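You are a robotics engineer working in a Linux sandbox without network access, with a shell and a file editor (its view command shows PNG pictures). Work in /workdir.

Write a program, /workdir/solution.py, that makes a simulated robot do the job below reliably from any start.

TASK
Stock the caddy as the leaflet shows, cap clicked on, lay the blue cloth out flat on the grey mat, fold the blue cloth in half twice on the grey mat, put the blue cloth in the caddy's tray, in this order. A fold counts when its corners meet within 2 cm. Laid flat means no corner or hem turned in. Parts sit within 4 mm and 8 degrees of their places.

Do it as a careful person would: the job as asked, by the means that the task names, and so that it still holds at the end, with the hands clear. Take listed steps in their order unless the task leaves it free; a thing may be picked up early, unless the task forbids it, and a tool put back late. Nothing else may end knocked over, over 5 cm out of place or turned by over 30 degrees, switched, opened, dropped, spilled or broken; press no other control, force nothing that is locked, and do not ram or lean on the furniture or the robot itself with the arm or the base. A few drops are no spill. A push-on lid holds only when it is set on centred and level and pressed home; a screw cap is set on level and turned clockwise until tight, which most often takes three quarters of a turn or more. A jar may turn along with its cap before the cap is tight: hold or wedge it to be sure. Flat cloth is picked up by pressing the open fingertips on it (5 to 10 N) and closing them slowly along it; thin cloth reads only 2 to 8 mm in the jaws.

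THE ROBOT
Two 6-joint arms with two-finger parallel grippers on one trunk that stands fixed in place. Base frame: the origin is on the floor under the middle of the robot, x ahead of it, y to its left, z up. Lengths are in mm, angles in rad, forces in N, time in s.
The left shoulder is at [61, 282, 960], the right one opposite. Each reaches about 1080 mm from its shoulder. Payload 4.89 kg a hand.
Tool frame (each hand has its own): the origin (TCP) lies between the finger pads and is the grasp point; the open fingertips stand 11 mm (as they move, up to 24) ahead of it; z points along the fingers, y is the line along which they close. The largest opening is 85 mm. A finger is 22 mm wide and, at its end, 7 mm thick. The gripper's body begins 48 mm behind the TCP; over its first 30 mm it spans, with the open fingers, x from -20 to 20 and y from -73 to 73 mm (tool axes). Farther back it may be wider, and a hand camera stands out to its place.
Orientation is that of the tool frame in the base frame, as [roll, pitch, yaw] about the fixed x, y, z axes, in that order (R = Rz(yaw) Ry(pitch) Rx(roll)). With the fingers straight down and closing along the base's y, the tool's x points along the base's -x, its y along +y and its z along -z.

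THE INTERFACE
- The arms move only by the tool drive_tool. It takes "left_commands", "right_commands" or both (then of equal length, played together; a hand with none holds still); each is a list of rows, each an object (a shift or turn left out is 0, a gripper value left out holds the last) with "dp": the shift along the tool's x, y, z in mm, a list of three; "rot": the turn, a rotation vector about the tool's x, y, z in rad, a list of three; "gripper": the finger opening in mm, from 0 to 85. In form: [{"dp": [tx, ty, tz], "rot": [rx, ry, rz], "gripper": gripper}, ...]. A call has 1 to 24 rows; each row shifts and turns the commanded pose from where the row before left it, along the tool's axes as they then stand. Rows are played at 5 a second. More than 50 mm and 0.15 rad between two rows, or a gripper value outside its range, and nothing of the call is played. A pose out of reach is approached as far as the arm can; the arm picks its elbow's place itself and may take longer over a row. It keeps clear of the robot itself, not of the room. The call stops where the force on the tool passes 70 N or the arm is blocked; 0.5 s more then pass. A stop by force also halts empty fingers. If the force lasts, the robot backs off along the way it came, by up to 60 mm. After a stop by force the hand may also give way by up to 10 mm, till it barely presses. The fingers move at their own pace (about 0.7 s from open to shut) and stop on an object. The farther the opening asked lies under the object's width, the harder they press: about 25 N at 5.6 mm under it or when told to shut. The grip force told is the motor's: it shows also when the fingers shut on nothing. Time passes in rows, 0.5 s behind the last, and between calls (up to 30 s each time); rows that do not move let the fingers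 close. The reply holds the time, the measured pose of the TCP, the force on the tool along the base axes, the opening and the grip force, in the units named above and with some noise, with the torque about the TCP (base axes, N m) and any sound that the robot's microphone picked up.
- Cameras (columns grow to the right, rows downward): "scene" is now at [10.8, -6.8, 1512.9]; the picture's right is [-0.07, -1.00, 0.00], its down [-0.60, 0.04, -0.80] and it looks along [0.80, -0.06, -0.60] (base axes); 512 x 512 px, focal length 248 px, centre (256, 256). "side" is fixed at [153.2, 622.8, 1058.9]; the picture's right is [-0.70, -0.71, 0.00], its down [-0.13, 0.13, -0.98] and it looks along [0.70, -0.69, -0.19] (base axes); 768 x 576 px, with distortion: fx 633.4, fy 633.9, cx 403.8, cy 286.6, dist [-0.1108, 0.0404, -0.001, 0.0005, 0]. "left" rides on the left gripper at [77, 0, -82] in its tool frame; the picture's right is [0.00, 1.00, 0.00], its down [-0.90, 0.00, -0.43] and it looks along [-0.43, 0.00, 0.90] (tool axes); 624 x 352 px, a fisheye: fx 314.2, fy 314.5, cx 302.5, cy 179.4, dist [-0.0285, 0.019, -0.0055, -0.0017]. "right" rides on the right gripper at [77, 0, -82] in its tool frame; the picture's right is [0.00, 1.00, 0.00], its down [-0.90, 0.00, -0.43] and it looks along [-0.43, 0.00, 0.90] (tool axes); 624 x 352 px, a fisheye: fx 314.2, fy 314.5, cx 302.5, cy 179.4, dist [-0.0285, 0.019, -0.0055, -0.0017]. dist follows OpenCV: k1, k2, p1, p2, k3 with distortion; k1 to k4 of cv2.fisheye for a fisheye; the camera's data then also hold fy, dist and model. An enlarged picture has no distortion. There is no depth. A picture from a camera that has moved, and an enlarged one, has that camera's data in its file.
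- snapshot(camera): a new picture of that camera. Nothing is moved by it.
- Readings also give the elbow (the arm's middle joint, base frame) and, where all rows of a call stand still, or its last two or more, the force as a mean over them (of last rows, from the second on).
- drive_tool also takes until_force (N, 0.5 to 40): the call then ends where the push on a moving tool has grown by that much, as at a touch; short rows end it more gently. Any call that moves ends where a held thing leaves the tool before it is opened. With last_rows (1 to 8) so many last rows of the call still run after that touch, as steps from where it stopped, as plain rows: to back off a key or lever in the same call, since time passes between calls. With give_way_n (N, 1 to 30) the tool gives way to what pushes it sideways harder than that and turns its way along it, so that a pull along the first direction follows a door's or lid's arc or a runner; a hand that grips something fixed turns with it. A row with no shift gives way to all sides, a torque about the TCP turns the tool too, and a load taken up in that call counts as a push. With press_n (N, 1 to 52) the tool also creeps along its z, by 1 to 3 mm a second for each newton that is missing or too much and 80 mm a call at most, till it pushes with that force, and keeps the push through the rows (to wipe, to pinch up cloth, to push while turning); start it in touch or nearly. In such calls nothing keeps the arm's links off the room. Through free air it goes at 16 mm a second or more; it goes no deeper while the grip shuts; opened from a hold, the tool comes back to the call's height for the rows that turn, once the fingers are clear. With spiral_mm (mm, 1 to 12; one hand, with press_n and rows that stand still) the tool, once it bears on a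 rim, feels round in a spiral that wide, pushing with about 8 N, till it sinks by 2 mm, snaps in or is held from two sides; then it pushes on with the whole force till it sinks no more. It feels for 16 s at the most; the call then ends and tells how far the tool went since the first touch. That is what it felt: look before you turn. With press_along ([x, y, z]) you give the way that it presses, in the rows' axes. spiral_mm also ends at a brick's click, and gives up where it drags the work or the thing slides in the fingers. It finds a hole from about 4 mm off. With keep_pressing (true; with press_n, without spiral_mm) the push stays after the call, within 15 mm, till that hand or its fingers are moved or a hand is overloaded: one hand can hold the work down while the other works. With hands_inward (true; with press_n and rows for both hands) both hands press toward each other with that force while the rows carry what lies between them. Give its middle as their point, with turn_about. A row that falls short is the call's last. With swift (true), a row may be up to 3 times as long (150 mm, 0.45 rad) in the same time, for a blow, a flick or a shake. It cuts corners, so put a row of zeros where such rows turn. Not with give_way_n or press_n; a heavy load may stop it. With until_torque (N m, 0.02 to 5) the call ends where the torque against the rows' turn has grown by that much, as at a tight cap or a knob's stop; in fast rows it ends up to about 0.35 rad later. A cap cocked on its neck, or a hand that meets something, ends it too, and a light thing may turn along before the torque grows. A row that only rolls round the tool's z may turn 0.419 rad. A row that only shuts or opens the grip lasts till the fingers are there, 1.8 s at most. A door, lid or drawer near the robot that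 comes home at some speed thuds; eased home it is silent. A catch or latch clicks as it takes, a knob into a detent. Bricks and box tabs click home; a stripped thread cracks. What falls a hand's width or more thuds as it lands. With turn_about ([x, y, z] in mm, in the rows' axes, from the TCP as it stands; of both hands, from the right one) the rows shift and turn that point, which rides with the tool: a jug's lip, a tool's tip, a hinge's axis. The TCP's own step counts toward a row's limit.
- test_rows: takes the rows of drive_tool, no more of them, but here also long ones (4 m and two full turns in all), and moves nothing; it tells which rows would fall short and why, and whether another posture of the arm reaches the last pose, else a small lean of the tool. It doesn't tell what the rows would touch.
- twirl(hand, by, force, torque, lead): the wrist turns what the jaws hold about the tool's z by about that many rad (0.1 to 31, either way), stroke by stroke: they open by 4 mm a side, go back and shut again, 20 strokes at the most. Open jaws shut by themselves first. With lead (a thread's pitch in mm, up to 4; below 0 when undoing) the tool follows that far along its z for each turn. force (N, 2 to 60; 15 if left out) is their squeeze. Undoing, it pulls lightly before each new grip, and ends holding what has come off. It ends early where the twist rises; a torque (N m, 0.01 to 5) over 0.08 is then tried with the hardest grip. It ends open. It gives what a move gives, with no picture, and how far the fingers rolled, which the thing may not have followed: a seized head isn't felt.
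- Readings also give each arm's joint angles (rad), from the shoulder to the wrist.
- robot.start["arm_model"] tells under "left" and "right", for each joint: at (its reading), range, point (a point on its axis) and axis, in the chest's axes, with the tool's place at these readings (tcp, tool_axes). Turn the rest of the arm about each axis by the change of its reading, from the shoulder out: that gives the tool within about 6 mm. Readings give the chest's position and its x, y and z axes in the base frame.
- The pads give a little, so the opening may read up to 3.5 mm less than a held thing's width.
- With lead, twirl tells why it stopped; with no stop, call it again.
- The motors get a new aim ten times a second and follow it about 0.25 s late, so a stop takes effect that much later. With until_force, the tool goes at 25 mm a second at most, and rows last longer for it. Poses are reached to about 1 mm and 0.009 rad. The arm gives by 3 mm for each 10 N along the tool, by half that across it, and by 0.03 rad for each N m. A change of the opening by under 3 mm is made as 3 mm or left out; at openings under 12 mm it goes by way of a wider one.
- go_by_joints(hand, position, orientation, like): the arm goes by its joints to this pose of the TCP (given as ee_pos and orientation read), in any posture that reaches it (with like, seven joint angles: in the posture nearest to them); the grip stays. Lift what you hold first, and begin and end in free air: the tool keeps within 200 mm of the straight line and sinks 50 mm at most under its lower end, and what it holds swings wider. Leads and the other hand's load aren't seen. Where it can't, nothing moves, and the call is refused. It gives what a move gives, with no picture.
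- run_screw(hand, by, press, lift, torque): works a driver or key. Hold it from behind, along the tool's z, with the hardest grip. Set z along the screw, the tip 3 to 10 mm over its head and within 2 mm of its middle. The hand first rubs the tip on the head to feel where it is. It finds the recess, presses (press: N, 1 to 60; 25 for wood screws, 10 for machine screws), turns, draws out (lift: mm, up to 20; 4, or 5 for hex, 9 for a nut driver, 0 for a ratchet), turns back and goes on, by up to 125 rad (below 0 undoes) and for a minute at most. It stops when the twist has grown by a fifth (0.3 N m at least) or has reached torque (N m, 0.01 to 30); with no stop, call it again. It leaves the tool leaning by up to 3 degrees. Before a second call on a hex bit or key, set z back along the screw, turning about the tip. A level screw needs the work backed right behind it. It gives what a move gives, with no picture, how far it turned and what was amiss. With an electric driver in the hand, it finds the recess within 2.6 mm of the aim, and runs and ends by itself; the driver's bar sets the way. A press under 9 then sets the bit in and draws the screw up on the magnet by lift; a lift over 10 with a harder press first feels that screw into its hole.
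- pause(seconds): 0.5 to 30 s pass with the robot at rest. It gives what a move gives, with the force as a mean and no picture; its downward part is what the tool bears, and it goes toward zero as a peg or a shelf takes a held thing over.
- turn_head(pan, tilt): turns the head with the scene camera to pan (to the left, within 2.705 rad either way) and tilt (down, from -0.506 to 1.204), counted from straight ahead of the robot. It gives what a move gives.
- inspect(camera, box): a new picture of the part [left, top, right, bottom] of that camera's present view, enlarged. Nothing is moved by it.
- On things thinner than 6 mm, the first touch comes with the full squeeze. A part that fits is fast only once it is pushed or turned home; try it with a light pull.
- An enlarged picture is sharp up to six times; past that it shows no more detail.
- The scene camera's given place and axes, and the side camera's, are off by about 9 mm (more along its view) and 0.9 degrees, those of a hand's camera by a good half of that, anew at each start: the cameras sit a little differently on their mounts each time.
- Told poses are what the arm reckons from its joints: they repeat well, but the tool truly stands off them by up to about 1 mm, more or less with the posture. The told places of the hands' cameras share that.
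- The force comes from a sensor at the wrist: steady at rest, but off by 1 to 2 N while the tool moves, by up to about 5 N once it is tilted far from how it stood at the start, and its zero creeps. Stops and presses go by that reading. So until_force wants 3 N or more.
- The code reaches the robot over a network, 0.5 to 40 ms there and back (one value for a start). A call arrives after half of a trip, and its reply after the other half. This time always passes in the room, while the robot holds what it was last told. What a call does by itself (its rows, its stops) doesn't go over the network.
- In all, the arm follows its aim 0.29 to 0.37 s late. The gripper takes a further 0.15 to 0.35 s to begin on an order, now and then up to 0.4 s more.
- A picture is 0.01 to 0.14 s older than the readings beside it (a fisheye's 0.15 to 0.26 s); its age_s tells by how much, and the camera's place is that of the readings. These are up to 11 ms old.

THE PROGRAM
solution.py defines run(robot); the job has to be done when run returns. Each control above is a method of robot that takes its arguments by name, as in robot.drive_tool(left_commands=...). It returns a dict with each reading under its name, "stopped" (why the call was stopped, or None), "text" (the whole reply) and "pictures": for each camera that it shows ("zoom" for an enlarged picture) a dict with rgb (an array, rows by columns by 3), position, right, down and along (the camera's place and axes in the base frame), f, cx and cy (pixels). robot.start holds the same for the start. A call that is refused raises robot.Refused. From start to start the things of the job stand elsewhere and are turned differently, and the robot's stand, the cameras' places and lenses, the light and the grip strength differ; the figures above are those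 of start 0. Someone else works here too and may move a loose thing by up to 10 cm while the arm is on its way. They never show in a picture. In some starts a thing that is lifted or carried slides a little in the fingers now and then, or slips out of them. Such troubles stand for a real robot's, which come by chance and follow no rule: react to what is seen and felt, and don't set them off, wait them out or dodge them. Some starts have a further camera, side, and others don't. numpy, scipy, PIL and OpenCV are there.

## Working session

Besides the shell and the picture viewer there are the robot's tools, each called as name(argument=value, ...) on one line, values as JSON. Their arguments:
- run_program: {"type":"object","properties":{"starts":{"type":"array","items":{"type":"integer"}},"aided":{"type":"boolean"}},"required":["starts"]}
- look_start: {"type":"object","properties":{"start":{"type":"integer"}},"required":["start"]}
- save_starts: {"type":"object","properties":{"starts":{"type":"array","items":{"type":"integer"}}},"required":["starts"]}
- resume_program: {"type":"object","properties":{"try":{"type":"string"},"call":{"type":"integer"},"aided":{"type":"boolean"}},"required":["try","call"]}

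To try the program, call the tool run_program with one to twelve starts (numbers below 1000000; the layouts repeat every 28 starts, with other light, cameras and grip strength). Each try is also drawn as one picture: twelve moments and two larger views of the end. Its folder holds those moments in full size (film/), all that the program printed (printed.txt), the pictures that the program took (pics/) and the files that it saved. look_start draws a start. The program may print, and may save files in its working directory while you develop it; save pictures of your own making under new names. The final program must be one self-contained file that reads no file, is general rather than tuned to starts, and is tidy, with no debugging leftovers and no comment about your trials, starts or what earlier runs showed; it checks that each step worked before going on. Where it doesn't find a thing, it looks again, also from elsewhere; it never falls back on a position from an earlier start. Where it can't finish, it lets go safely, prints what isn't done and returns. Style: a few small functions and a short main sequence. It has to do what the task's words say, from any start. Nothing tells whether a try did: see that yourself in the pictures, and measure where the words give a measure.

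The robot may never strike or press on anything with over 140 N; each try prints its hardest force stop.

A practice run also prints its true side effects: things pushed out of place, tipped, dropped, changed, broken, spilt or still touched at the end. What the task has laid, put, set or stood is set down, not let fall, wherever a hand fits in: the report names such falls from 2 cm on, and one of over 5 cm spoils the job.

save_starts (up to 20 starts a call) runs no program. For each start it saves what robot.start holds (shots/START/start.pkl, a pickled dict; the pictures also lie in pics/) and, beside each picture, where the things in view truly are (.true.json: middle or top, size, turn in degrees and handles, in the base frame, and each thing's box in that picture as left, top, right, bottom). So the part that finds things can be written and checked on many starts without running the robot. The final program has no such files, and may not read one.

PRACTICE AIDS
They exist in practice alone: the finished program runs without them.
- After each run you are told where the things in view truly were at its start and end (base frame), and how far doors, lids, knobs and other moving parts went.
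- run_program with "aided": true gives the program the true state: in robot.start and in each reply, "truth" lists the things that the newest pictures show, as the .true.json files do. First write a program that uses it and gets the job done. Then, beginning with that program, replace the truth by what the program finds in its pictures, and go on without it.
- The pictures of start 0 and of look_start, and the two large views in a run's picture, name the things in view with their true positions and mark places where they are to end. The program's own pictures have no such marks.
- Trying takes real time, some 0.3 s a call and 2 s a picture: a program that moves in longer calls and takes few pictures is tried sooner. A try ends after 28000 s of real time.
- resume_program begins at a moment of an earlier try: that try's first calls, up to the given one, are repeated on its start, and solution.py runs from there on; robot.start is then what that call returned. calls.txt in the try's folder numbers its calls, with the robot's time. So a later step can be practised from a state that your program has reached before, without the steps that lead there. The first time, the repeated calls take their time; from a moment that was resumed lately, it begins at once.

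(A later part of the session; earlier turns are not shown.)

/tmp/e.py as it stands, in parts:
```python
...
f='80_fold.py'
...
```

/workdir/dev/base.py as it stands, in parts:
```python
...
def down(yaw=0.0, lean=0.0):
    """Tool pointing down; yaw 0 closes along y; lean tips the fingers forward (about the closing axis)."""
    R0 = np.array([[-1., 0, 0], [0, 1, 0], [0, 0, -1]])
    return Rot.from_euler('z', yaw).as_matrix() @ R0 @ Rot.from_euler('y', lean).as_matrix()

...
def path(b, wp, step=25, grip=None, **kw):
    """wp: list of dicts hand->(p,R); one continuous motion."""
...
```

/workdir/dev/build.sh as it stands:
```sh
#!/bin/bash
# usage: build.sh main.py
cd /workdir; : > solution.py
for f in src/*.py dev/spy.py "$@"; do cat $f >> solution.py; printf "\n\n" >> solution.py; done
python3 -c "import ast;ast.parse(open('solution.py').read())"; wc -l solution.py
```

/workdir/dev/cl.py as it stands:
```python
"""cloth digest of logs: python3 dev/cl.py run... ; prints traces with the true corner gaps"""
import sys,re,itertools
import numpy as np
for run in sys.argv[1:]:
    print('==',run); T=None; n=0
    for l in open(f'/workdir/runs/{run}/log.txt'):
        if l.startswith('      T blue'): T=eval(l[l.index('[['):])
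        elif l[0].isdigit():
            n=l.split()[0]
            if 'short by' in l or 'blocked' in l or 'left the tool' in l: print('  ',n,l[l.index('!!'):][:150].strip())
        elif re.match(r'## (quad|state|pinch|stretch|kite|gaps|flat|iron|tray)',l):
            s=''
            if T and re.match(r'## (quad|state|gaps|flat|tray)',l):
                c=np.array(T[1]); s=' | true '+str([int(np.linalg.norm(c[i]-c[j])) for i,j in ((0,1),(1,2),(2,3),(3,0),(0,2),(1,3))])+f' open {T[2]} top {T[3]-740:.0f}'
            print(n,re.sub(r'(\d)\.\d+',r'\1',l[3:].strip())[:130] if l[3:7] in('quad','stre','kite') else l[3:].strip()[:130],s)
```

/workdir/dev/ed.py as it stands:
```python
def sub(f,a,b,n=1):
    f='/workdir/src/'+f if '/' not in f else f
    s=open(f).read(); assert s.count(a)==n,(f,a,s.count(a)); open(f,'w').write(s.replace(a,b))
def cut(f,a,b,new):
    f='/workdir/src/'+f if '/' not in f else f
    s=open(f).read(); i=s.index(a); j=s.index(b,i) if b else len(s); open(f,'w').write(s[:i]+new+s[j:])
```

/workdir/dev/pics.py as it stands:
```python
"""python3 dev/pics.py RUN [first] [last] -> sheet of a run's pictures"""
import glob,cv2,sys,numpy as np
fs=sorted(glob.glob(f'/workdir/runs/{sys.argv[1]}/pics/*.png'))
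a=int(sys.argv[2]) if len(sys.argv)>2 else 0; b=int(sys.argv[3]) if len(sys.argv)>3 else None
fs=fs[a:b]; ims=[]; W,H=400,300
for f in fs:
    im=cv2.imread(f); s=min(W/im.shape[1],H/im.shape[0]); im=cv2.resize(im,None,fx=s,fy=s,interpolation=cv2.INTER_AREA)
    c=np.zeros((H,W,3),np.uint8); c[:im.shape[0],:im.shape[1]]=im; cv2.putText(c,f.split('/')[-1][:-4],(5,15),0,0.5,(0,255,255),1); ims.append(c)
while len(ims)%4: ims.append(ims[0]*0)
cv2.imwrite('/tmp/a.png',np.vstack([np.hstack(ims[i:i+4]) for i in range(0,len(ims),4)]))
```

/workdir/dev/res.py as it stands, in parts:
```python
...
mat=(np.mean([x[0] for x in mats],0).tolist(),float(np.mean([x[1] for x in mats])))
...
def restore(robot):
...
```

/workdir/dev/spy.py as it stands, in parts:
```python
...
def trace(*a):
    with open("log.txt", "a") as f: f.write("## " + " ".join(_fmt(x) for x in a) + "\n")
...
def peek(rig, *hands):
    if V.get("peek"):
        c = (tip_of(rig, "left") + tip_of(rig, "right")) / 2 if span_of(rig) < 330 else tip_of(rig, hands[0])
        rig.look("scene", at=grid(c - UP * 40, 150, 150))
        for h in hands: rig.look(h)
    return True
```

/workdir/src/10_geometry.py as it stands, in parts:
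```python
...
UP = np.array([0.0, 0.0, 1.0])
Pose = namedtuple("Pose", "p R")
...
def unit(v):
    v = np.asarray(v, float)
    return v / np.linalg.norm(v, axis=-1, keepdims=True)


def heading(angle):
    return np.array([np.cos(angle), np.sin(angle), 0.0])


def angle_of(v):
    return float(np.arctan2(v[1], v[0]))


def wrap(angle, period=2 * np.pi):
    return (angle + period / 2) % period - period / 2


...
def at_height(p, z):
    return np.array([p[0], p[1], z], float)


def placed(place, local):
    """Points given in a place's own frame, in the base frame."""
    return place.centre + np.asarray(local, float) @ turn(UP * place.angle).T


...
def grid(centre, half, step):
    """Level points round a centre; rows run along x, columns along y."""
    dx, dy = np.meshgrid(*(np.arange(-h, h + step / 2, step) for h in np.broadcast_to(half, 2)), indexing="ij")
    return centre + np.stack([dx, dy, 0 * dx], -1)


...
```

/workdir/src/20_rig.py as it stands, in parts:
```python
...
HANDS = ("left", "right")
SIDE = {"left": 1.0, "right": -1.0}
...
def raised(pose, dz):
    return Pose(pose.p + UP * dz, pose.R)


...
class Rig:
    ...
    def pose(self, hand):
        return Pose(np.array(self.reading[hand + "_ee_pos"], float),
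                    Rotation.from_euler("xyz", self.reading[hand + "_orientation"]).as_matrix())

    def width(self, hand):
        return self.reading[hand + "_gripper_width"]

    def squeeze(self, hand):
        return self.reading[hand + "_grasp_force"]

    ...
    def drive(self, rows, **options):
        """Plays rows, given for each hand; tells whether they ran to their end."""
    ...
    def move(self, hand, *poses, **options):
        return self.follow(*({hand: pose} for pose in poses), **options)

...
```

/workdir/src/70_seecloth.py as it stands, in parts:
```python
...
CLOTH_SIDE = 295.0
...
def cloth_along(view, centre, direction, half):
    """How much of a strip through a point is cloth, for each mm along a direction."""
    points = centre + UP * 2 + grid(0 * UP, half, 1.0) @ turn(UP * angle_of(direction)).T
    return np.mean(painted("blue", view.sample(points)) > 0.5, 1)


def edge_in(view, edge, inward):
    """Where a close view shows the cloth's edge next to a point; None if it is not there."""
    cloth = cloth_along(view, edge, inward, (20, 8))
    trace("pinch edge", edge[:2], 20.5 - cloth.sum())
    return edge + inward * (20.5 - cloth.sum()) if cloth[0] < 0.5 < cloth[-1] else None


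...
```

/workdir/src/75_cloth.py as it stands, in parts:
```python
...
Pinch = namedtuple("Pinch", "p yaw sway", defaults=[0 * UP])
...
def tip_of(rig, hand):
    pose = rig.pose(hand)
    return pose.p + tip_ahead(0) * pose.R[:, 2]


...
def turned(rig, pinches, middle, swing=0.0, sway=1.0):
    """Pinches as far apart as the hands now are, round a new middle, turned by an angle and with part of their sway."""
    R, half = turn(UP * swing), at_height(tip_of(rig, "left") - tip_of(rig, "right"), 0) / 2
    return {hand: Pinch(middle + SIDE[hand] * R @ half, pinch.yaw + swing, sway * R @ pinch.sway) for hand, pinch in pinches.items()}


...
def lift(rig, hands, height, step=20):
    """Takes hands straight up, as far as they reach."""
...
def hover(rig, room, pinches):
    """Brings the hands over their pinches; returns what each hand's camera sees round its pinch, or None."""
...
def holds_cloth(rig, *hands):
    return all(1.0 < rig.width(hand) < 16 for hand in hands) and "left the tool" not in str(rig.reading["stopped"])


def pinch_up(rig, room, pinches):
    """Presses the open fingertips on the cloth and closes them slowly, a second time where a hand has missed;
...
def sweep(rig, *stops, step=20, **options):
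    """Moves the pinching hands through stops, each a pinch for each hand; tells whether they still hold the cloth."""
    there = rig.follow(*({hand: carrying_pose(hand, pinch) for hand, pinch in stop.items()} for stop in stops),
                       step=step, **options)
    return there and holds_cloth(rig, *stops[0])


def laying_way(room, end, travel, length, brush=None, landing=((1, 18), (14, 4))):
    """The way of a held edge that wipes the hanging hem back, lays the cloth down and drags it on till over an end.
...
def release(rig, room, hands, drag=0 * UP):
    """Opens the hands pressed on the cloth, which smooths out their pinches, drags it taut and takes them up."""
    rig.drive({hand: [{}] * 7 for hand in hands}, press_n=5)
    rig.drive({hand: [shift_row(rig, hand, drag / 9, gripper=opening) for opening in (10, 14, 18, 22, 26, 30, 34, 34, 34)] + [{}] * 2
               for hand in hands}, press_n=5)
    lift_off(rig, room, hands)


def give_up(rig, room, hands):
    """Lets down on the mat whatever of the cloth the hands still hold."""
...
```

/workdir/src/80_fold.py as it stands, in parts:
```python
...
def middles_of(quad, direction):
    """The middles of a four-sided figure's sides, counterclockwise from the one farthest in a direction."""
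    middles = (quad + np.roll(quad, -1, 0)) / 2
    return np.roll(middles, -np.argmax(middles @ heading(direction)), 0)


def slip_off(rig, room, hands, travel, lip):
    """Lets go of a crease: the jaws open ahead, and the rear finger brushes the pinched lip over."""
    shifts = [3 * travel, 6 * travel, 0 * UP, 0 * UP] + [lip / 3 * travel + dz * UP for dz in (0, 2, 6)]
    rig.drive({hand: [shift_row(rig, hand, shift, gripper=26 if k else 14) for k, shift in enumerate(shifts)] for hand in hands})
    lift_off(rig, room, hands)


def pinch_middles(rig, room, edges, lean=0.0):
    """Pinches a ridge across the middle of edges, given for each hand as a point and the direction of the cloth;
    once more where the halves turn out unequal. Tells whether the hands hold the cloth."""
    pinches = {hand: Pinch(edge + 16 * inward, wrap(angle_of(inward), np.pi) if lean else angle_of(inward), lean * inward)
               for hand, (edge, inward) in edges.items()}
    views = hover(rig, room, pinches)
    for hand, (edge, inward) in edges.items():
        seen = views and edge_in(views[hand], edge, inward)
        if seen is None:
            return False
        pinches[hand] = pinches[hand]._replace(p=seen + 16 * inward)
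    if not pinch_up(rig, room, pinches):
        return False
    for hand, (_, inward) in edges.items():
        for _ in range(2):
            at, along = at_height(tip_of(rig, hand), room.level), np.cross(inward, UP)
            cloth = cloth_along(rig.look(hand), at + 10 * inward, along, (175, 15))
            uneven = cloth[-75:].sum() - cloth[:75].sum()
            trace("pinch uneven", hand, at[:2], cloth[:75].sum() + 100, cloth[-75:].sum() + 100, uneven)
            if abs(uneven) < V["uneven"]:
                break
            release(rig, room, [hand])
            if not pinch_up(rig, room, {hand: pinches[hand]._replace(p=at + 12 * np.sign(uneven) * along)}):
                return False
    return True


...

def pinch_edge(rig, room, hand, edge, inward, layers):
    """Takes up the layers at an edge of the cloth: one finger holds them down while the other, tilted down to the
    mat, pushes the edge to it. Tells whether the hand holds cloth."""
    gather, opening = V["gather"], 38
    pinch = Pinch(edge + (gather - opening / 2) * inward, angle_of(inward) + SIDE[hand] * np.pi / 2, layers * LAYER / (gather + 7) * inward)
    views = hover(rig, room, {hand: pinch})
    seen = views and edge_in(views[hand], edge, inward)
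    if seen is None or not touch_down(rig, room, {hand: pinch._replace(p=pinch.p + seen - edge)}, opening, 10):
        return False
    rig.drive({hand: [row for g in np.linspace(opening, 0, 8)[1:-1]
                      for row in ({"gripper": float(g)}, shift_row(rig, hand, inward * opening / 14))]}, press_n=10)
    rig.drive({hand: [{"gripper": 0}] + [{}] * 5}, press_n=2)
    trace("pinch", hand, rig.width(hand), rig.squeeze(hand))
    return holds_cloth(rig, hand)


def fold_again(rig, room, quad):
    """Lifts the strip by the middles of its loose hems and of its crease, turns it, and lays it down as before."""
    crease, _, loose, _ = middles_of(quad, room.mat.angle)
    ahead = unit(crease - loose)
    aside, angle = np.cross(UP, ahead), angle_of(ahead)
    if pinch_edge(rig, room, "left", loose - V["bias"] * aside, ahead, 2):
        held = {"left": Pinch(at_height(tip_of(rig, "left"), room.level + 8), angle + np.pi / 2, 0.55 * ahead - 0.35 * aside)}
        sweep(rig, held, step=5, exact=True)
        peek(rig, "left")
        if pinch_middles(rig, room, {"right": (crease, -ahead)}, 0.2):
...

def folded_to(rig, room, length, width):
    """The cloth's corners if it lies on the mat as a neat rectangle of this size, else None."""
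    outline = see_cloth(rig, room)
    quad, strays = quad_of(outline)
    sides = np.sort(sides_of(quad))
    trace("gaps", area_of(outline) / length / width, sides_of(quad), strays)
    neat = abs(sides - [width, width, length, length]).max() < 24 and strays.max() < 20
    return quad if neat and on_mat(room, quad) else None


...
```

resume_program(try="048_start16", call=113, aided=true)

```text
start 16: the program ran to its end; ended at 326 s after 46 calls; force stops 0; side effects: none; picture: runs/049_start16/film.png
truly, at the start (base frame, mm): screen cleaner middle [837.0, 293.0, 786.0], turned -98.0 degrees; dust blower middle [898.0, 281.0, 796.0], turned -104.0 degrees; lens brush middle [944.0, 192.0, 787.0], turned -86.0 degrees; swab tube middle [871.0, 369.0, 781.0], turned -53.0 degrees; sprayer cap middle [862.0, 179.0, 753.0], turned -121.0 degrees; blue cloth middle [756.0, 256.0, 757.0], its own corners [[801.0, 354.0, 741.0], [755.0, 279.0, 741.0], [644.0, 172.0, 741.0], [820.0, 243.0, 741.0]], 21% lying open; grey mat top [825.0, -50.0, 740.0], turned -90.0 degrees; caddy's tray top [775.0, -372.0, 744.0], turned -90.0 degrees; screen care caddy middle [800.0, -372.0, 753.0], turned -90.0 degrees
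truly, at the end (base frame, mm): screen cleaner middle [837.0, 293.0, 786.0], turned -98.0 degrees; dust blower middle [898.0, 281.0, 796.0], turned -104.0 degrees; lens brush middle [944.0, 192.0, 787.0], turned -86.0 degrees; swab tube middle [871.0, 369.0, 781.0], turned -53.0 degrees; sprayer cap middle [862.0, 179.0, 753.0], turned -121.0 degrees; blue cloth middle [756.0, -36.0, 746.0], its own corners [[680.0, 39.0, 741.0], [688.0, 36.0, 741.0], [714.0, 47.0, 744.0], [739.0, 60.0, 741.0]], 28% lying open; grey mat top [825.0, -50.0, 740.0], turned -90.0 degrees; caddy's tray top [775.0, -372.0, 744.0], turned -90.0 degrees; screen care caddy middle [800.0, -372.0, 753.0], turned -90.0 degrees
```

```bash
cd /workdir; python3 dev/cl.py 049_start16 | cut -c1-170; python3 dev/pics.py 049_start16
```

```text
== 049_start16
1 gaps 1.072 [153.83 299.46 155.48 302.02] [1.73 2.48 2.71 4.78] 
4 pinch edge [663.69 -38.9 ] -1.500 
10 pinch left 2.400 43.300 
17 pinch edge [818.33 -40.18] 7.500 
23 pinch {'right': (5.1, 4.0)} 
24 pinch uneven right [794.5  -39.67] 138.742 143.516 4.774 
43 gaps 1.205 [166.89 154.05 165.47 170.6 ] [ 2.8   3.21  5.91 21.89]  | true [8, 28, 28, 62, 35, 56] open 0.28 top 28
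```

View /tmp/a.png

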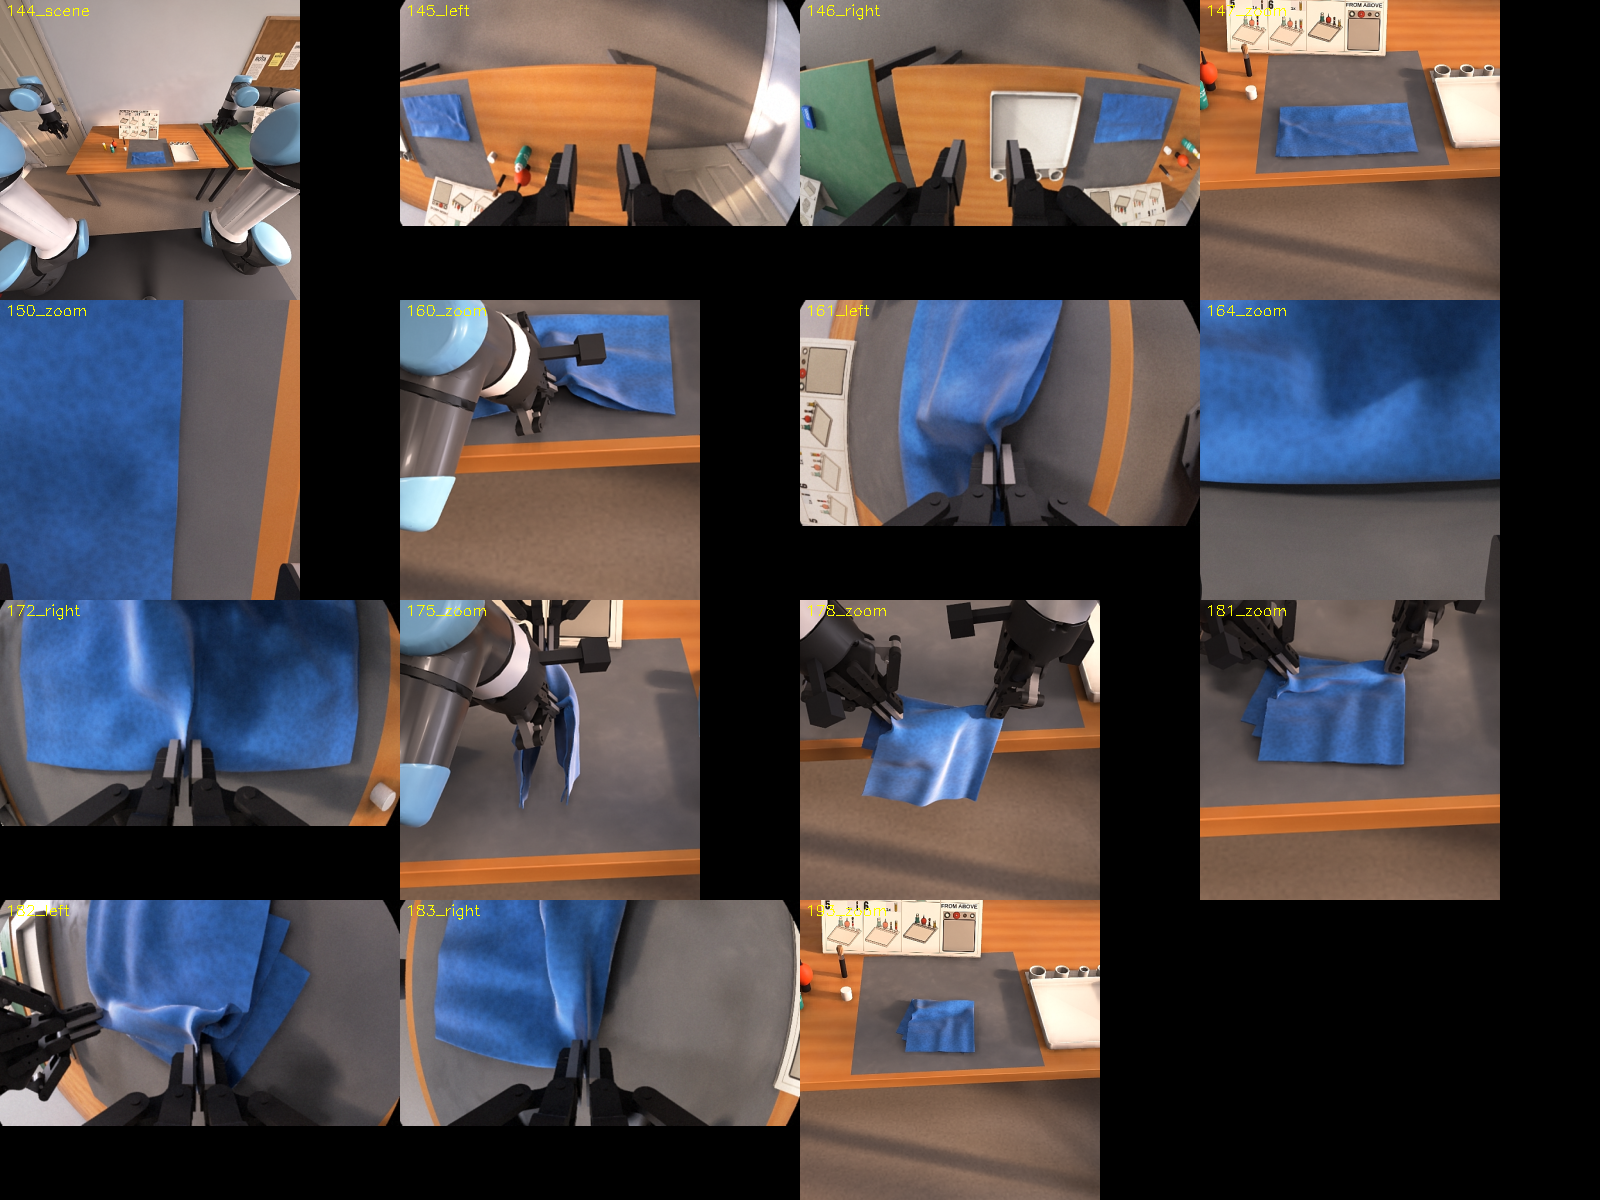

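```bash
cd /workdir; python3 - <<'E'
import glob,re,numpy as np
for d in sorted(glob.glob('runs/04[678]_start*')):
    try: L=open(d+'/log.txt').read().split('\n')
    except: continue
    T=None; un=[]
    for l in L:
        if 'T blue' in l: T=eval(l[l.index('[['):])
        if l.startswith('## state'): flat=T
        if 'uneven' in l and l.startswith('## pinch'): un.append(l.split()[-1][:5])
        if l.startswith('## gaps') and T and T[2]>0.4:
            c=np.array(T[1]); f=np.array(flat[1]) if flat else None
            if f is None: break
            far=f[:,0]>f[:,0].mean(); left=f[:,1]>f[:,1].mean()
            print(d[5:],'bottom-top (dx,dy,dz) left',c[far&left][0]-c[~far&left][0],'right',c[far&~left][0]-c[~far&~left][0],un)
            break
E
```

```text
Traceback (most recent call last):
  File "<stdin>", line 11, in <module>
NameError: name 'flat' is not defined. Did you mean: 'float'?
```

```bash
cd /workdir; cat > dev/f1b.py <<'E'
import glob,re,sys,numpy as np
for d in sorted(glob.glob('/workdir/runs/'+sys.argv[1]+'_start*')):
    try: L=open(d+'/log.txt').read().split('\n')
    except: continue
    T=None; un=[]; flat=None
    for l in L:
        if 'T blue' in l: T=eval(l[l.index('[['):])
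        if l.startswith('## state'): flat=T
        if 'uneven' in l and l.startswith('## pinch'): un.append(l.split()[-1][:5])
        if l.startswith('## gaps') and T and T[2]>0.4 and flat:
            c=np.array(T[1]); f=np.array(flat[1])
            far=f[:,0]>f[:,0].mean(); left=f[:,1]>f[:,1].mean()
            print(d[14:],'bottom-top left',c[far&left][0]-c[~far&left][0],'right',c[far&~left][0]-c[~far&~left][0],un)
            break
E
python3 dev/f1b.py '04[678]'
```

```text
047_start13 bottom-top left [ 0.  9. -5.] right [ 2.  1. -2.] ['0.839', '-2.48']
047_start16 bottom-top left [ 4. -1. -1.] right [-1. -3. -6.] ['-2.87', '-2.61']
047_start24 bottom-top left [ 2.  9. -4.] right [ 2.  6. -2.] ['-1.83', '4.903']
047_start5 bottom-top left [ 1. 12. -4.] right [ 3.  5. -1.] ['2.355', '-0.41']
048_start10 bottom-top left [ 5. -1. -2.] right [ 0. -6. -9.] ['2.484', '-2.58']
048_start16 bottom-top left [ 4. 10. -4.] right [ 4.  7. -1.] ['-0.03', '0.452']
048_start23 bottom-top left [ 2. -3. -1.] right [ 2. -5. -2.] ['0.806', '1.161']
048_start24 bottom-top left [ 2. 10. -5.] right [17. 19. -4.] ['5.355', '-0.93']
048_start5 bottom-top left [ 3. -4. -1.] right [ 3. -8.  0.] ['-0.22', '-1.58']
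048_start8 bottom-top left [ 3.  7. -4.] right [3. 6. 0.] ['3.226', '-3.45']
```

```bash
cd /workdir; cat > /tmp/g2.py <<'E'
V = {"uneven": 15, "gather": 29, "bias": 0, "spread": 4, "peek": 1}
def run(robot):
    rig, room = restore(robot)
    room.cloth = placed(room.mat, (-95, 10, 0))
    quad = folded_to(rig, room, CLOTH_SIDE, CLOTH_SIDE / 2)
    crease, _, loose, _ = middles_of(quad, room.mat.angle)
    ahead = unit(crease - loose); angle = angle_of(ahead)
    P = {"left": Pinch(loose + 8 * ahead, angle, 0.4 * ahead), "right": Pinch(crease - 16 * ahead, angle, -0.2 * ahead)}
    views = hover(rig, room, P)
    for h, e, s in (("left", loose, 1), ("right", crease, -1)):
        P[h] = P[h]._replace(p=P[h].p + edge_in(views[h], e, s * ahead) - e)
    pinch_up(rig, room, P)
    def look():
        rig.drive({"left": [{}]})
        rig.look("left", at=grid(at_height(P["left"].p, 755), 50, 50))
    look()
    for dz in (12, 15, 20):
        lift(rig, HANDS, dz, step=6); look()
    rig.drive({"left": [{"gripper": 30.}] * 5}); look()
    rig.move("left", raised(rig.pose("left"), -43), step=8); look()
    rig.drive({"left": [{"gripper": float(g)} for g in (24, 18, 12, 6, 0, 0, 0, 0, 0)]}); look()
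    trace("pinch", rig.width("left"), rig.squeeze("left"))
    lift(rig, ["left"], 43, step=8); look()
    lift(rig, HANDS, 100, step=12); rig.look("left"); peek(rig)
E
python3 dev/res.py 048_start16 /tmp/g2.py
```

```text
1708 solution.py
```

resume_program(try="048_start16", call=113, aided=true)

```text
start 16: the program ran to its end; ended at 304 s after 46 calls; force stops 0; side effects: cc cloth is still touched; picture: runs/050_start16/film.png
truly, at the start (base frame, mm): screen cleaner middle [837.0, 293.0, 786.0], turned -98.0 degrees; dust blower middle [898.0, 281.0, 796.0], turned -104.0 degrees; lens brush middle [944.0, 192.0, 787.0], turned -86.0 degrees; swab tube middle [871.0, 369.0, 781.0], turned -53.0 degrees; sprayer cap middle [862.0, 179.0, 753.0], turned -121.0 degrees; blue cloth middle [756.0, 256.0, 757.0], its own corners [[801.0, 354.0, 741.0], [755.0, 279.0, 741.0], [644.0, 172.0, 741.0], [820.0, 243.0, 741.0]], 21% lying open; grey mat top [825.0, -50.0, 740.0], turned -90.0 degrees; caddy's tray top [775.0, -372.0, 744.0], turned -90.0 degrees; screen care caddy middle [800.0, -372.0, 753.0], turned -90.0 degrees
truly, at the end (base frame, mm): screen cleaner middle [837.0, 293.0, 786.0], turned -98.0 degrees; dust blower middle [898.0, 281.0, 796.0], turned -104.0 degrees; lens brush middle [944.0, 192.0, 787.0], turned -86.0 degrees; swab tube middle [871.0, 369.0, 781.0], turned -53.0 degrees; sprayer cap middle [862.0, 179.0, 753.0], turned -121.0 degrees; blue cloth middle [724.0, -46.0, 843.0], its own corners [[656.0, -36.0, 791.0], [671.0, -39.0, 788.0], [649.0, -22.0, 781.0], [656.0, -18.0, 800.0]], 11% lying open; grey mat top [825.0, -50.0, 740.0], turned -90.0 degrees; caddy's tray top [775.0, -372.0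, 744.0], turned -90.0 degrees; leaflet middle [1117.0, 40.0, 873.0], turned -96.0 degrees; screen care caddy middle [800.0, -372.0, 753.0], turned -90.0 degrees
```

```bash
cd /workdir; r=$(ls runs | tail -1); python3 dev/cl.py $r | cut -c1-170; python3 dev/pics.py $r 150
```

```text
== 050_start16
1 gaps 1.071 [154.24 299.48 155.3  301.99] [1.04 1.94 2.81 4.67] 
5 pinch edge [663.74 -38.91] -1.500 
5 pinch edge [818.5  -40.17] 8.500 
11 pinch {'left': (0.0, 43.0), 'right': (3.2, 42.8)} 
17 pinch {'left': (3.2, 42.7)} 
37 pinch 4.800 42.900 Traceback (most recent call last):
  File "/workdir/dev/pics.py", line 10, in <module>
    cv2.imwrite('/tmp/a.png',np.vstack([np.hstack(ims[i:i+4]) for i in range(0,len(ims),4)]))
                             ~~~~~~~~~^^^^^^^^^^^^^^^^^^^^^^^^^^^^^^^^^^^^^^^^^^^^^^^^^^^^^^
    return _nx.concatenate(arrs, 0, dtype=dtype, casting=casting)
           ~~~~~~~~~~~~~~~^^^^^^^^^^^^^^^^^^^^^^^^^^^^^^^^^^^^^^^
ValueError: need at least one array to concatenate
```

View /tmp/a.png

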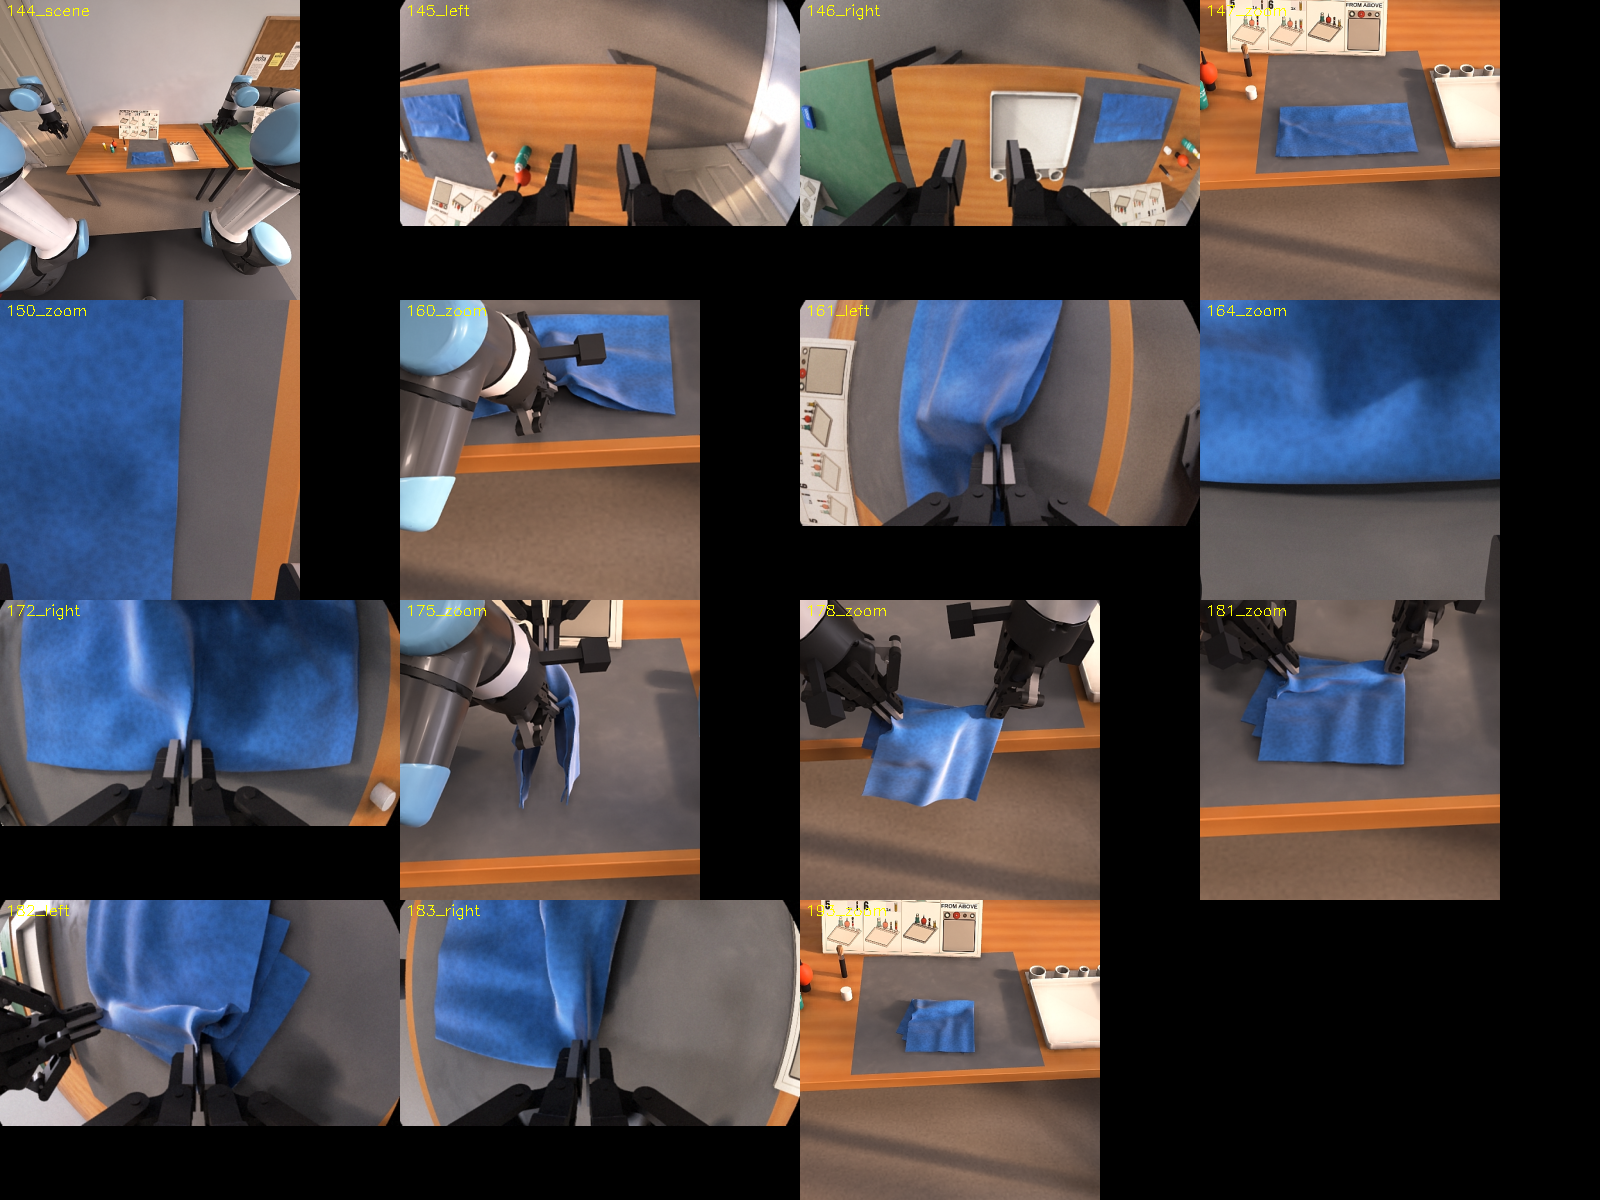

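```bash
cd /workdir; cat dev/pics.py; python3 dev/pics.py 050_start16 4
```

```text
"""python3 dev/pics.py RUN [first] [last] -> sheet of a run's pictures"""
import glob,cv2,sys,numpy as np
fs=sorted(glob.glob(f'/workdir/runs/{sys.argv[1]}/pics/*.png'))
a=int(sys.argv[2]) if len(sys.argv)>2 else 0; b=int(sys.argv[3]) if len(sys.argv)>3 else None
fs=fs[a:b]; ims=[]; W,H=400,300
for f in fs:
    im=cv2.imread(f); s=min(W/im.shape[1],H/im.shape[0]); im=cv2.resize(im,None,fx=s,fy=s,interpolation=cv2.INTER_AREA)
    c=np.zeros((H,W,3),np.uint8); c[:im.shape[0],:im.shape[1]]=im; cv2.putText(c,f.split('/')[-1][:-4],(5,15),0,0.5,(0,255,255),1); ims.append(c)
while len(ims)%4: ims.append(ims[0]*0)
cv2.imwrite('/tmp/a.png',np.vstack([np.hstack(ims[i:i+4]) for i in range(0,len(ims),4)]))
```

View /tmp/a.png

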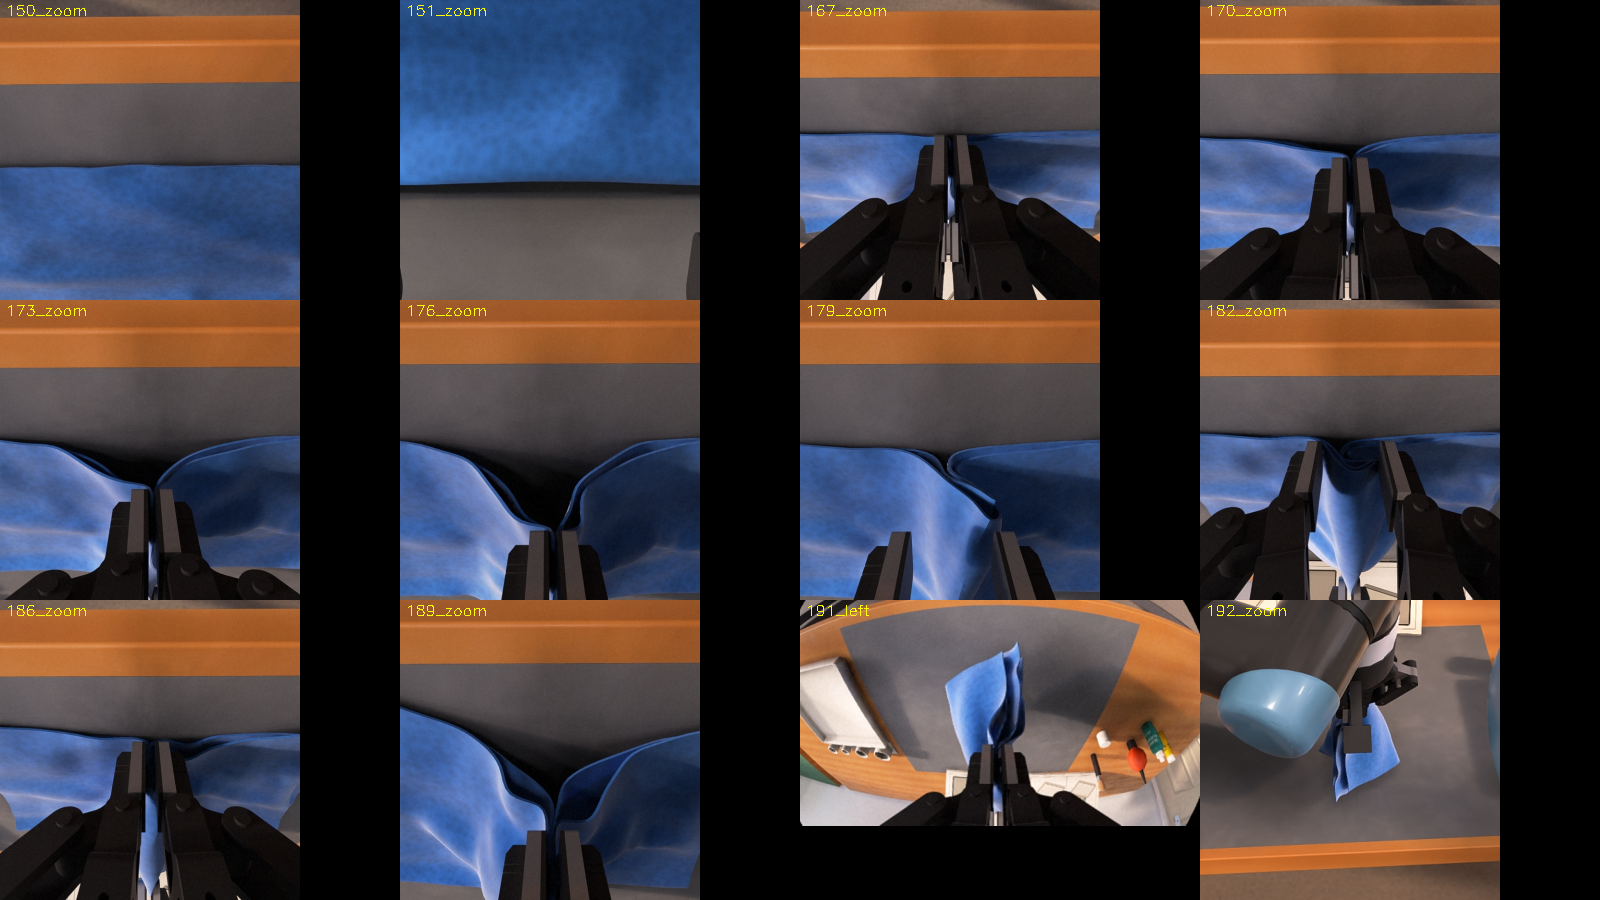

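```bash
cd /workdir; cat > /tmp/e.py <<'E'
import sys; sys.path.insert(0,'/workdir/dev')
from ed import *
f='80_fold.py'
cut(f,'def pinch_middles','def pinch_edge','''def pinch_middles(rig, room, pinches):
    """Pinches a ridge from the middle of one edge to the middle of the other, once more where the halves turn out
    unequal. Tells whether both hands hold the cloth."""
    across = unit(pinches["left"].p - pinches["right"].p)
    along, views = np.cross(across, UP), hover(rig, room, pinches)
    for hand, pinch in pinches.items():
        edge = views and edge_in(views[hand], pinch.p, -SIDE[hand] * across)
        if edge is None:
            return False
        pinches[hand] = pinch._replace(p=edge - V["edge"][hand] * SIDE[hand] * across)
    if not pinch_up(rig, room, pinches):
        return False
    for hand, pinch in pinches.items():
        for _ in range(2):
            at = at_height(tip_of(rig, hand), room.level)
            cloth = cloth_along(rig.look(hand), at - 10 * SIDE[hand] * across, along, (175, 15))
            uneven = cloth[-75:].sum() - cloth[:75].sum()
            trace("pinch uneven", hand, at[:2], cloth[:75].sum() + 100, cloth[-75:].sum() + 100, uneven)
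            if abs(uneven) < V["uneven"]:
                break
            release(rig, room, [hand])
            if not pinch_up(rig, room, {hand: pinch._replace(p=at + 12 * np.sign(uneven) * along)}):
                return False
    return True


def fold(rig, room, pinches, centre):
    """Lifts the line between two pinches till the halves hang, turns it square to the table's edge, and lays the
    halves down round a centre with their crease leading."""
    if pinch_middles(rig, room, pinches):
        travel, length, room.cloth = heading(room.mat.angle), CLOTH_SIDE / 2 - 15, centre
        swing = wrap(room.mat.angle + np.pi / 2 - angle_of(pinches["left"].p - pinches["right"].p))
        stops = laying_way(room, centre + travel * (length - CLOTH_SIDE / 4), travel, length, landing=[(-6, 9)])
        if lift(rig, HANDS, 40, step=8) and peek(rig, "left") and lift(rig, HANDS, length - 20, step=12) and peek(rig, "left"):
            start = (tip_of(rig, "left") + tip_of(rig, "right")) / 2
            way = [turned(rig, pinches, start + t * (stops[0] - start), t * swing) for t in (0.25, 0.5, 0.75, 1)]
            if sweep(rig, *way, step=12) and peek(rig, "left") and sweep(rig, *(turned(rig, way[-1], p) for p in stops[1:]), step=12):
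                peek(rig, "left")
                return slip_off(rig, room, HANDS, travel, 15)
    give_up(rig, room, HANDS)


def fold_once(rig, room, quad):
    """Folds the open cloth by the middles of its side hems."""
    far, left, near, right = middles_of(quad, room.mat.angle)
    pinches = {}
    for hand, middle, other in (("left", left, right), ("right", right, left)):
        rucked = max(0, CLOTH_SIDE - 2 * np.linalg.norm(quad - middle, axis=1).min())
        pinches[hand] = Pinch(middle + 0.4 * rucked * unit(far - near), angle_of(other - middle))
    fold(rig, room, pinches, placed(room.mat, (-95, 10, 0)))


def fold_again(rig, room, quad):
    """Folds the strip by the middles of its loose hems and of its crease; the hands lean apart."""
    crease, _, loose, _ = middles_of(quad, room.mat.angle)
    ahead = unit(crease - loose)
    fold(rig, room, {"left": Pinch(loose, angle_of(ahead), 0.4 * ahead), "right": Pinch(crease, angle_of(ahead), -0.2 * ahead)},
         placed(room.mat, (-90, 0, 0)))


''')
cut(f,'def fold_again(rig, room, quad):\n    """Lifts the strip','def folded_to','')
E
python3 /tmp/e.py; sed -i 's/        for h in hands: rig.look(h)/        for h in hands: rig.look(h, at=grid(tip_of(rig, h) - UP * 30, 70, 70))/; s/^        rig.look("scene", at=grid(c - UP/        if not hands: rig.look("scene", at=grid(c - UP/' dev/spy.py; cat > /tmp/g2.py <<'E'
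V = {"uneven": 15, "gather": 29, "edge": {"left": 15, "right": 16}, "peek": 1}
def run(robot):
    rig, room = restore(robot)
    room.cloth = placed(room.mat, (-95, 10, 0))
    quad = folded_to(rig, room, CLOTH_SIDE, CLOTH_SIDE / 2)
    fold_again(rig, room, quad)
    quad = folded_to(rig, room, CLOTH_SIDE / 2, CLOTH_SIDE / 2)
E
python3 dev/res.py 048_start16 /tmp/g2.py
```

```text
1676 solution.py
```

resume_program(try="048_start16", call=113, aided=true)

```text
start 16: the program ran to its end; ended at 300 s after 32 calls; force stops 0; side effects: none; picture: runs/051_start16/film.png
truly, at the start (base frame, mm): screen cleaner middle [837.0, 293.0, 786.0], turned -98.0 degrees; dust blower middle [898.0, 281.0, 796.0], turned -104.0 degrees; lens brush middle [944.0, 192.0, 787.0], turned -86.0 degrees; swab tube middle [871.0, 369.0, 781.0], turned -53.0 degrees; sprayer cap middle [862.0, 179.0, 753.0], turned -121.0 degrees; blue cloth middle [756.0, 256.0, 757.0], its own corners [[801.0, 354.0, 741.0], [755.0, 279.0, 741.0], [644.0, 172.0, 741.0], [820.0, 243.0, 741.0]], 21% lying open; grey mat top [825.0, -50.0, 740.0], turned -90.0 degrees; caddy's tray top [775.0, -372.0, 744.0], turned -90.0 degrees; screen care caddy middle [800.0, -372.0, 753.0], turned -90.0 degrees
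truly, at the end (base frame, mm): screen cleaner middle [837.0, 293.0, 786.0], turned -98.0 degrees; dust blower middle [898.0, 281.0, 796.0], turned -104.0 degrees; lens brush middle [944.0, 192.0, 787.0], turned -86.0 degrees; swab tube middle [871.0, 369.0, 781.0], turned -53.0 degrees; sprayer cap middle [862.0, 179.0, 753.0], turned -121.0 degrees; blue cloth middle [733.0, -61.0, 746.0], its own corners [[667.0, 23.0, 741.0], [635.0, -43.0, 748.0], [635.0, -33.0, 742.0], [678.0, 23.0, 741.0]], 29% lying open; grey mat top [825.0, -50.0, 740.0], turned -90.0 degrees; caddy's tray top [775.0, -372.0, 744.0], turned -90.0 degrees; screen care caddy middle [800.0, -372.0, 753.0], turned -90.0 degrees
```

```bash
cd /workdir; r=$(ls runs | tail -1); python3 dev/cl.py $r | cut -c1-170; python3 dev/pics.py $r 6
```

```text
== 051_start16
1 gaps 1.071 [153.62 299.45 155.52 301.96] [1.33 2.46 2.73 4.63] 
5 pinch edge [663.76 -38.93] -1.500 
5 pinch edge [818.33 -40.18] 9.324 
11 pinch {'left': (1.9, 42.5), 'right': (3.2, 42.8)} 
12 pinch uneven left [680.  -38.7] 138.097 138.000 -0.097 
13 pinch uneven right [791.56 -40.13] 138.742 140.129 1.387 
29 gaps 1.232 [173.27 162.82 145.01 195.85] [33.34 11.75  5.6   3.69]  | true [73, 11, 70, 11, 64, 79] open 0.29 top 29
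```

View /tmp/a.png

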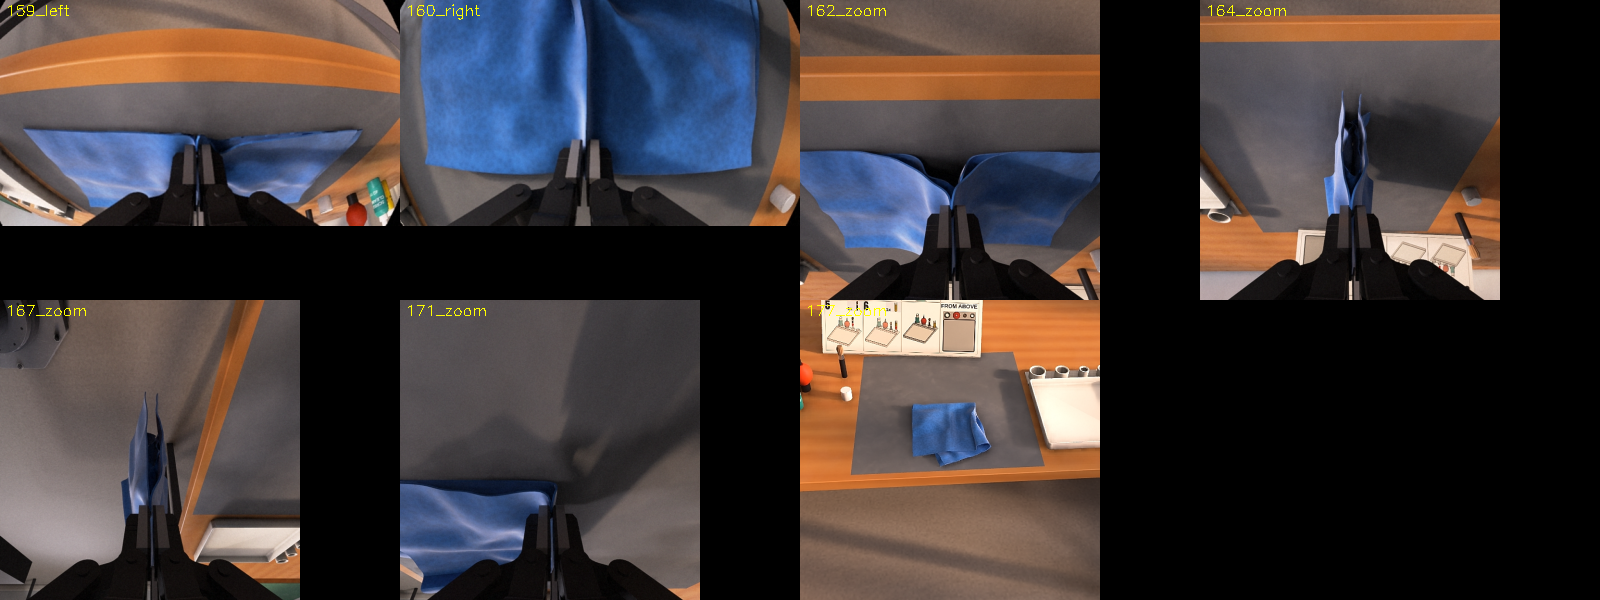

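```bash
cd /workdir; cat > /tmp/e.py <<'E'
import sys; sys.path.insert(0,'/workdir/dev')
from ed import *
f='80_fold.py'
cut(f,'def fold(rig','def fold_once','''def deepen_grip(rig, hand):
    """Lifts the pinched ridge a little, so that the layer under it arches too, and grips both lower down."""
    low = rig.pose(hand)
    lift(rig, HANDS, V["tent"], step=6)
    peek(rig, hand)
    rig.drive({hand: [{"gripper": V["open"]}] + [{}] * 2})
    peek(rig, hand)
    rig.move(hand, Pose(low.p + V["out"] * at_height(-low.R[:, 2], 0) / np.linalg.norm(low.R[:2, 2]) + V["above"] * UP, low.R), step=6)
    peek(rig, hand)
    rig.drive({hand: [{"gripper": float(g)} for g in (*range(V["open"] - 6, 4, -6), 0, 0, 0, 0, 0)]})
    trace("pinch deep", rig.width(hand), rig.squeeze(hand))
    peek(rig, hand)
    return holds_cloth(rig, hand)


def lay_folded(rig, room, pinches, centre):
    """Lifts the line between two pinches till the halves hang, turns it square to the table's edge, and lays the
    halves down round a centre with their crease leading."""
    travel, length, room.cloth = heading(room.mat.angle), CLOTH_SIDE / 2 - 15, centre
    swing = wrap(room.mat.angle + np.pi / 2 - angle_of(pinches["left"].p - pinches["right"].p))
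    stops = laying_way(room, centre + travel * (length - CLOTH_SIDE / 4), travel, length, landing=[(-6, 9)])
    start = at_height(tip_of(rig, "left") + tip_of(rig, "right"), 2 * stops[0][2] + 10) / 2
    way = [turned(rig, pinches, start + t * (stops[0] - start), t * swing) for t in (0, 0.25, 0.5, 0.75, 1)]
    if sweep(rig, *way, step=12) and peek(rig, "left") and sweep(rig, *(turned(rig, way[-1], p) for p in stops[1:]), step=12):
        peek(rig, "left")
        return slip_off(rig, room, HANDS, travel, 15)
    give_up(rig, room, HANDS)


''')
sub(f,'    fold(rig, room, pinches, placed(room.mat, (-95, 10, 0)))','''    if pinch_middles(rig, room, pinches):
        return lay_folded(rig, room, pinches, placed(room.mat, (-95, 10, 0)))
    give_up(rig, room, HANDS)''')
cut(f,'    fold(rig, room, {"left"','def pinch_edge','''    pinches = {"left": Pinch(loose, angle_of(ahead), 0.4 * ahead), "right": Pinch(crease, angle_of(ahead), -0.2 * ahead)}
    if pinch_middles(rig, room, pinches) and deepen_grip(rig, "left"):
        return lay_folded(rig, room, pinches, placed(room.mat, (-90, 0, 0)))
    give_up(rig, room, HANDS)


''')
E
python3 /tmp/e.py; sed -i 's/"peek": 1/"peek": 1, "tent": 20, "open": 24, "out": 0, "above": 1/' /tmp/g2.py; sed -i 's/tip_of(rig, h) - UP \* 30, 70, 70/tip_of(rig, h) - UP * 20, 50, 50/' dev/spy.py; python3 dev/res.py 048_start16 /tmp/g2.py
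```

```text
1693 solution.py
```

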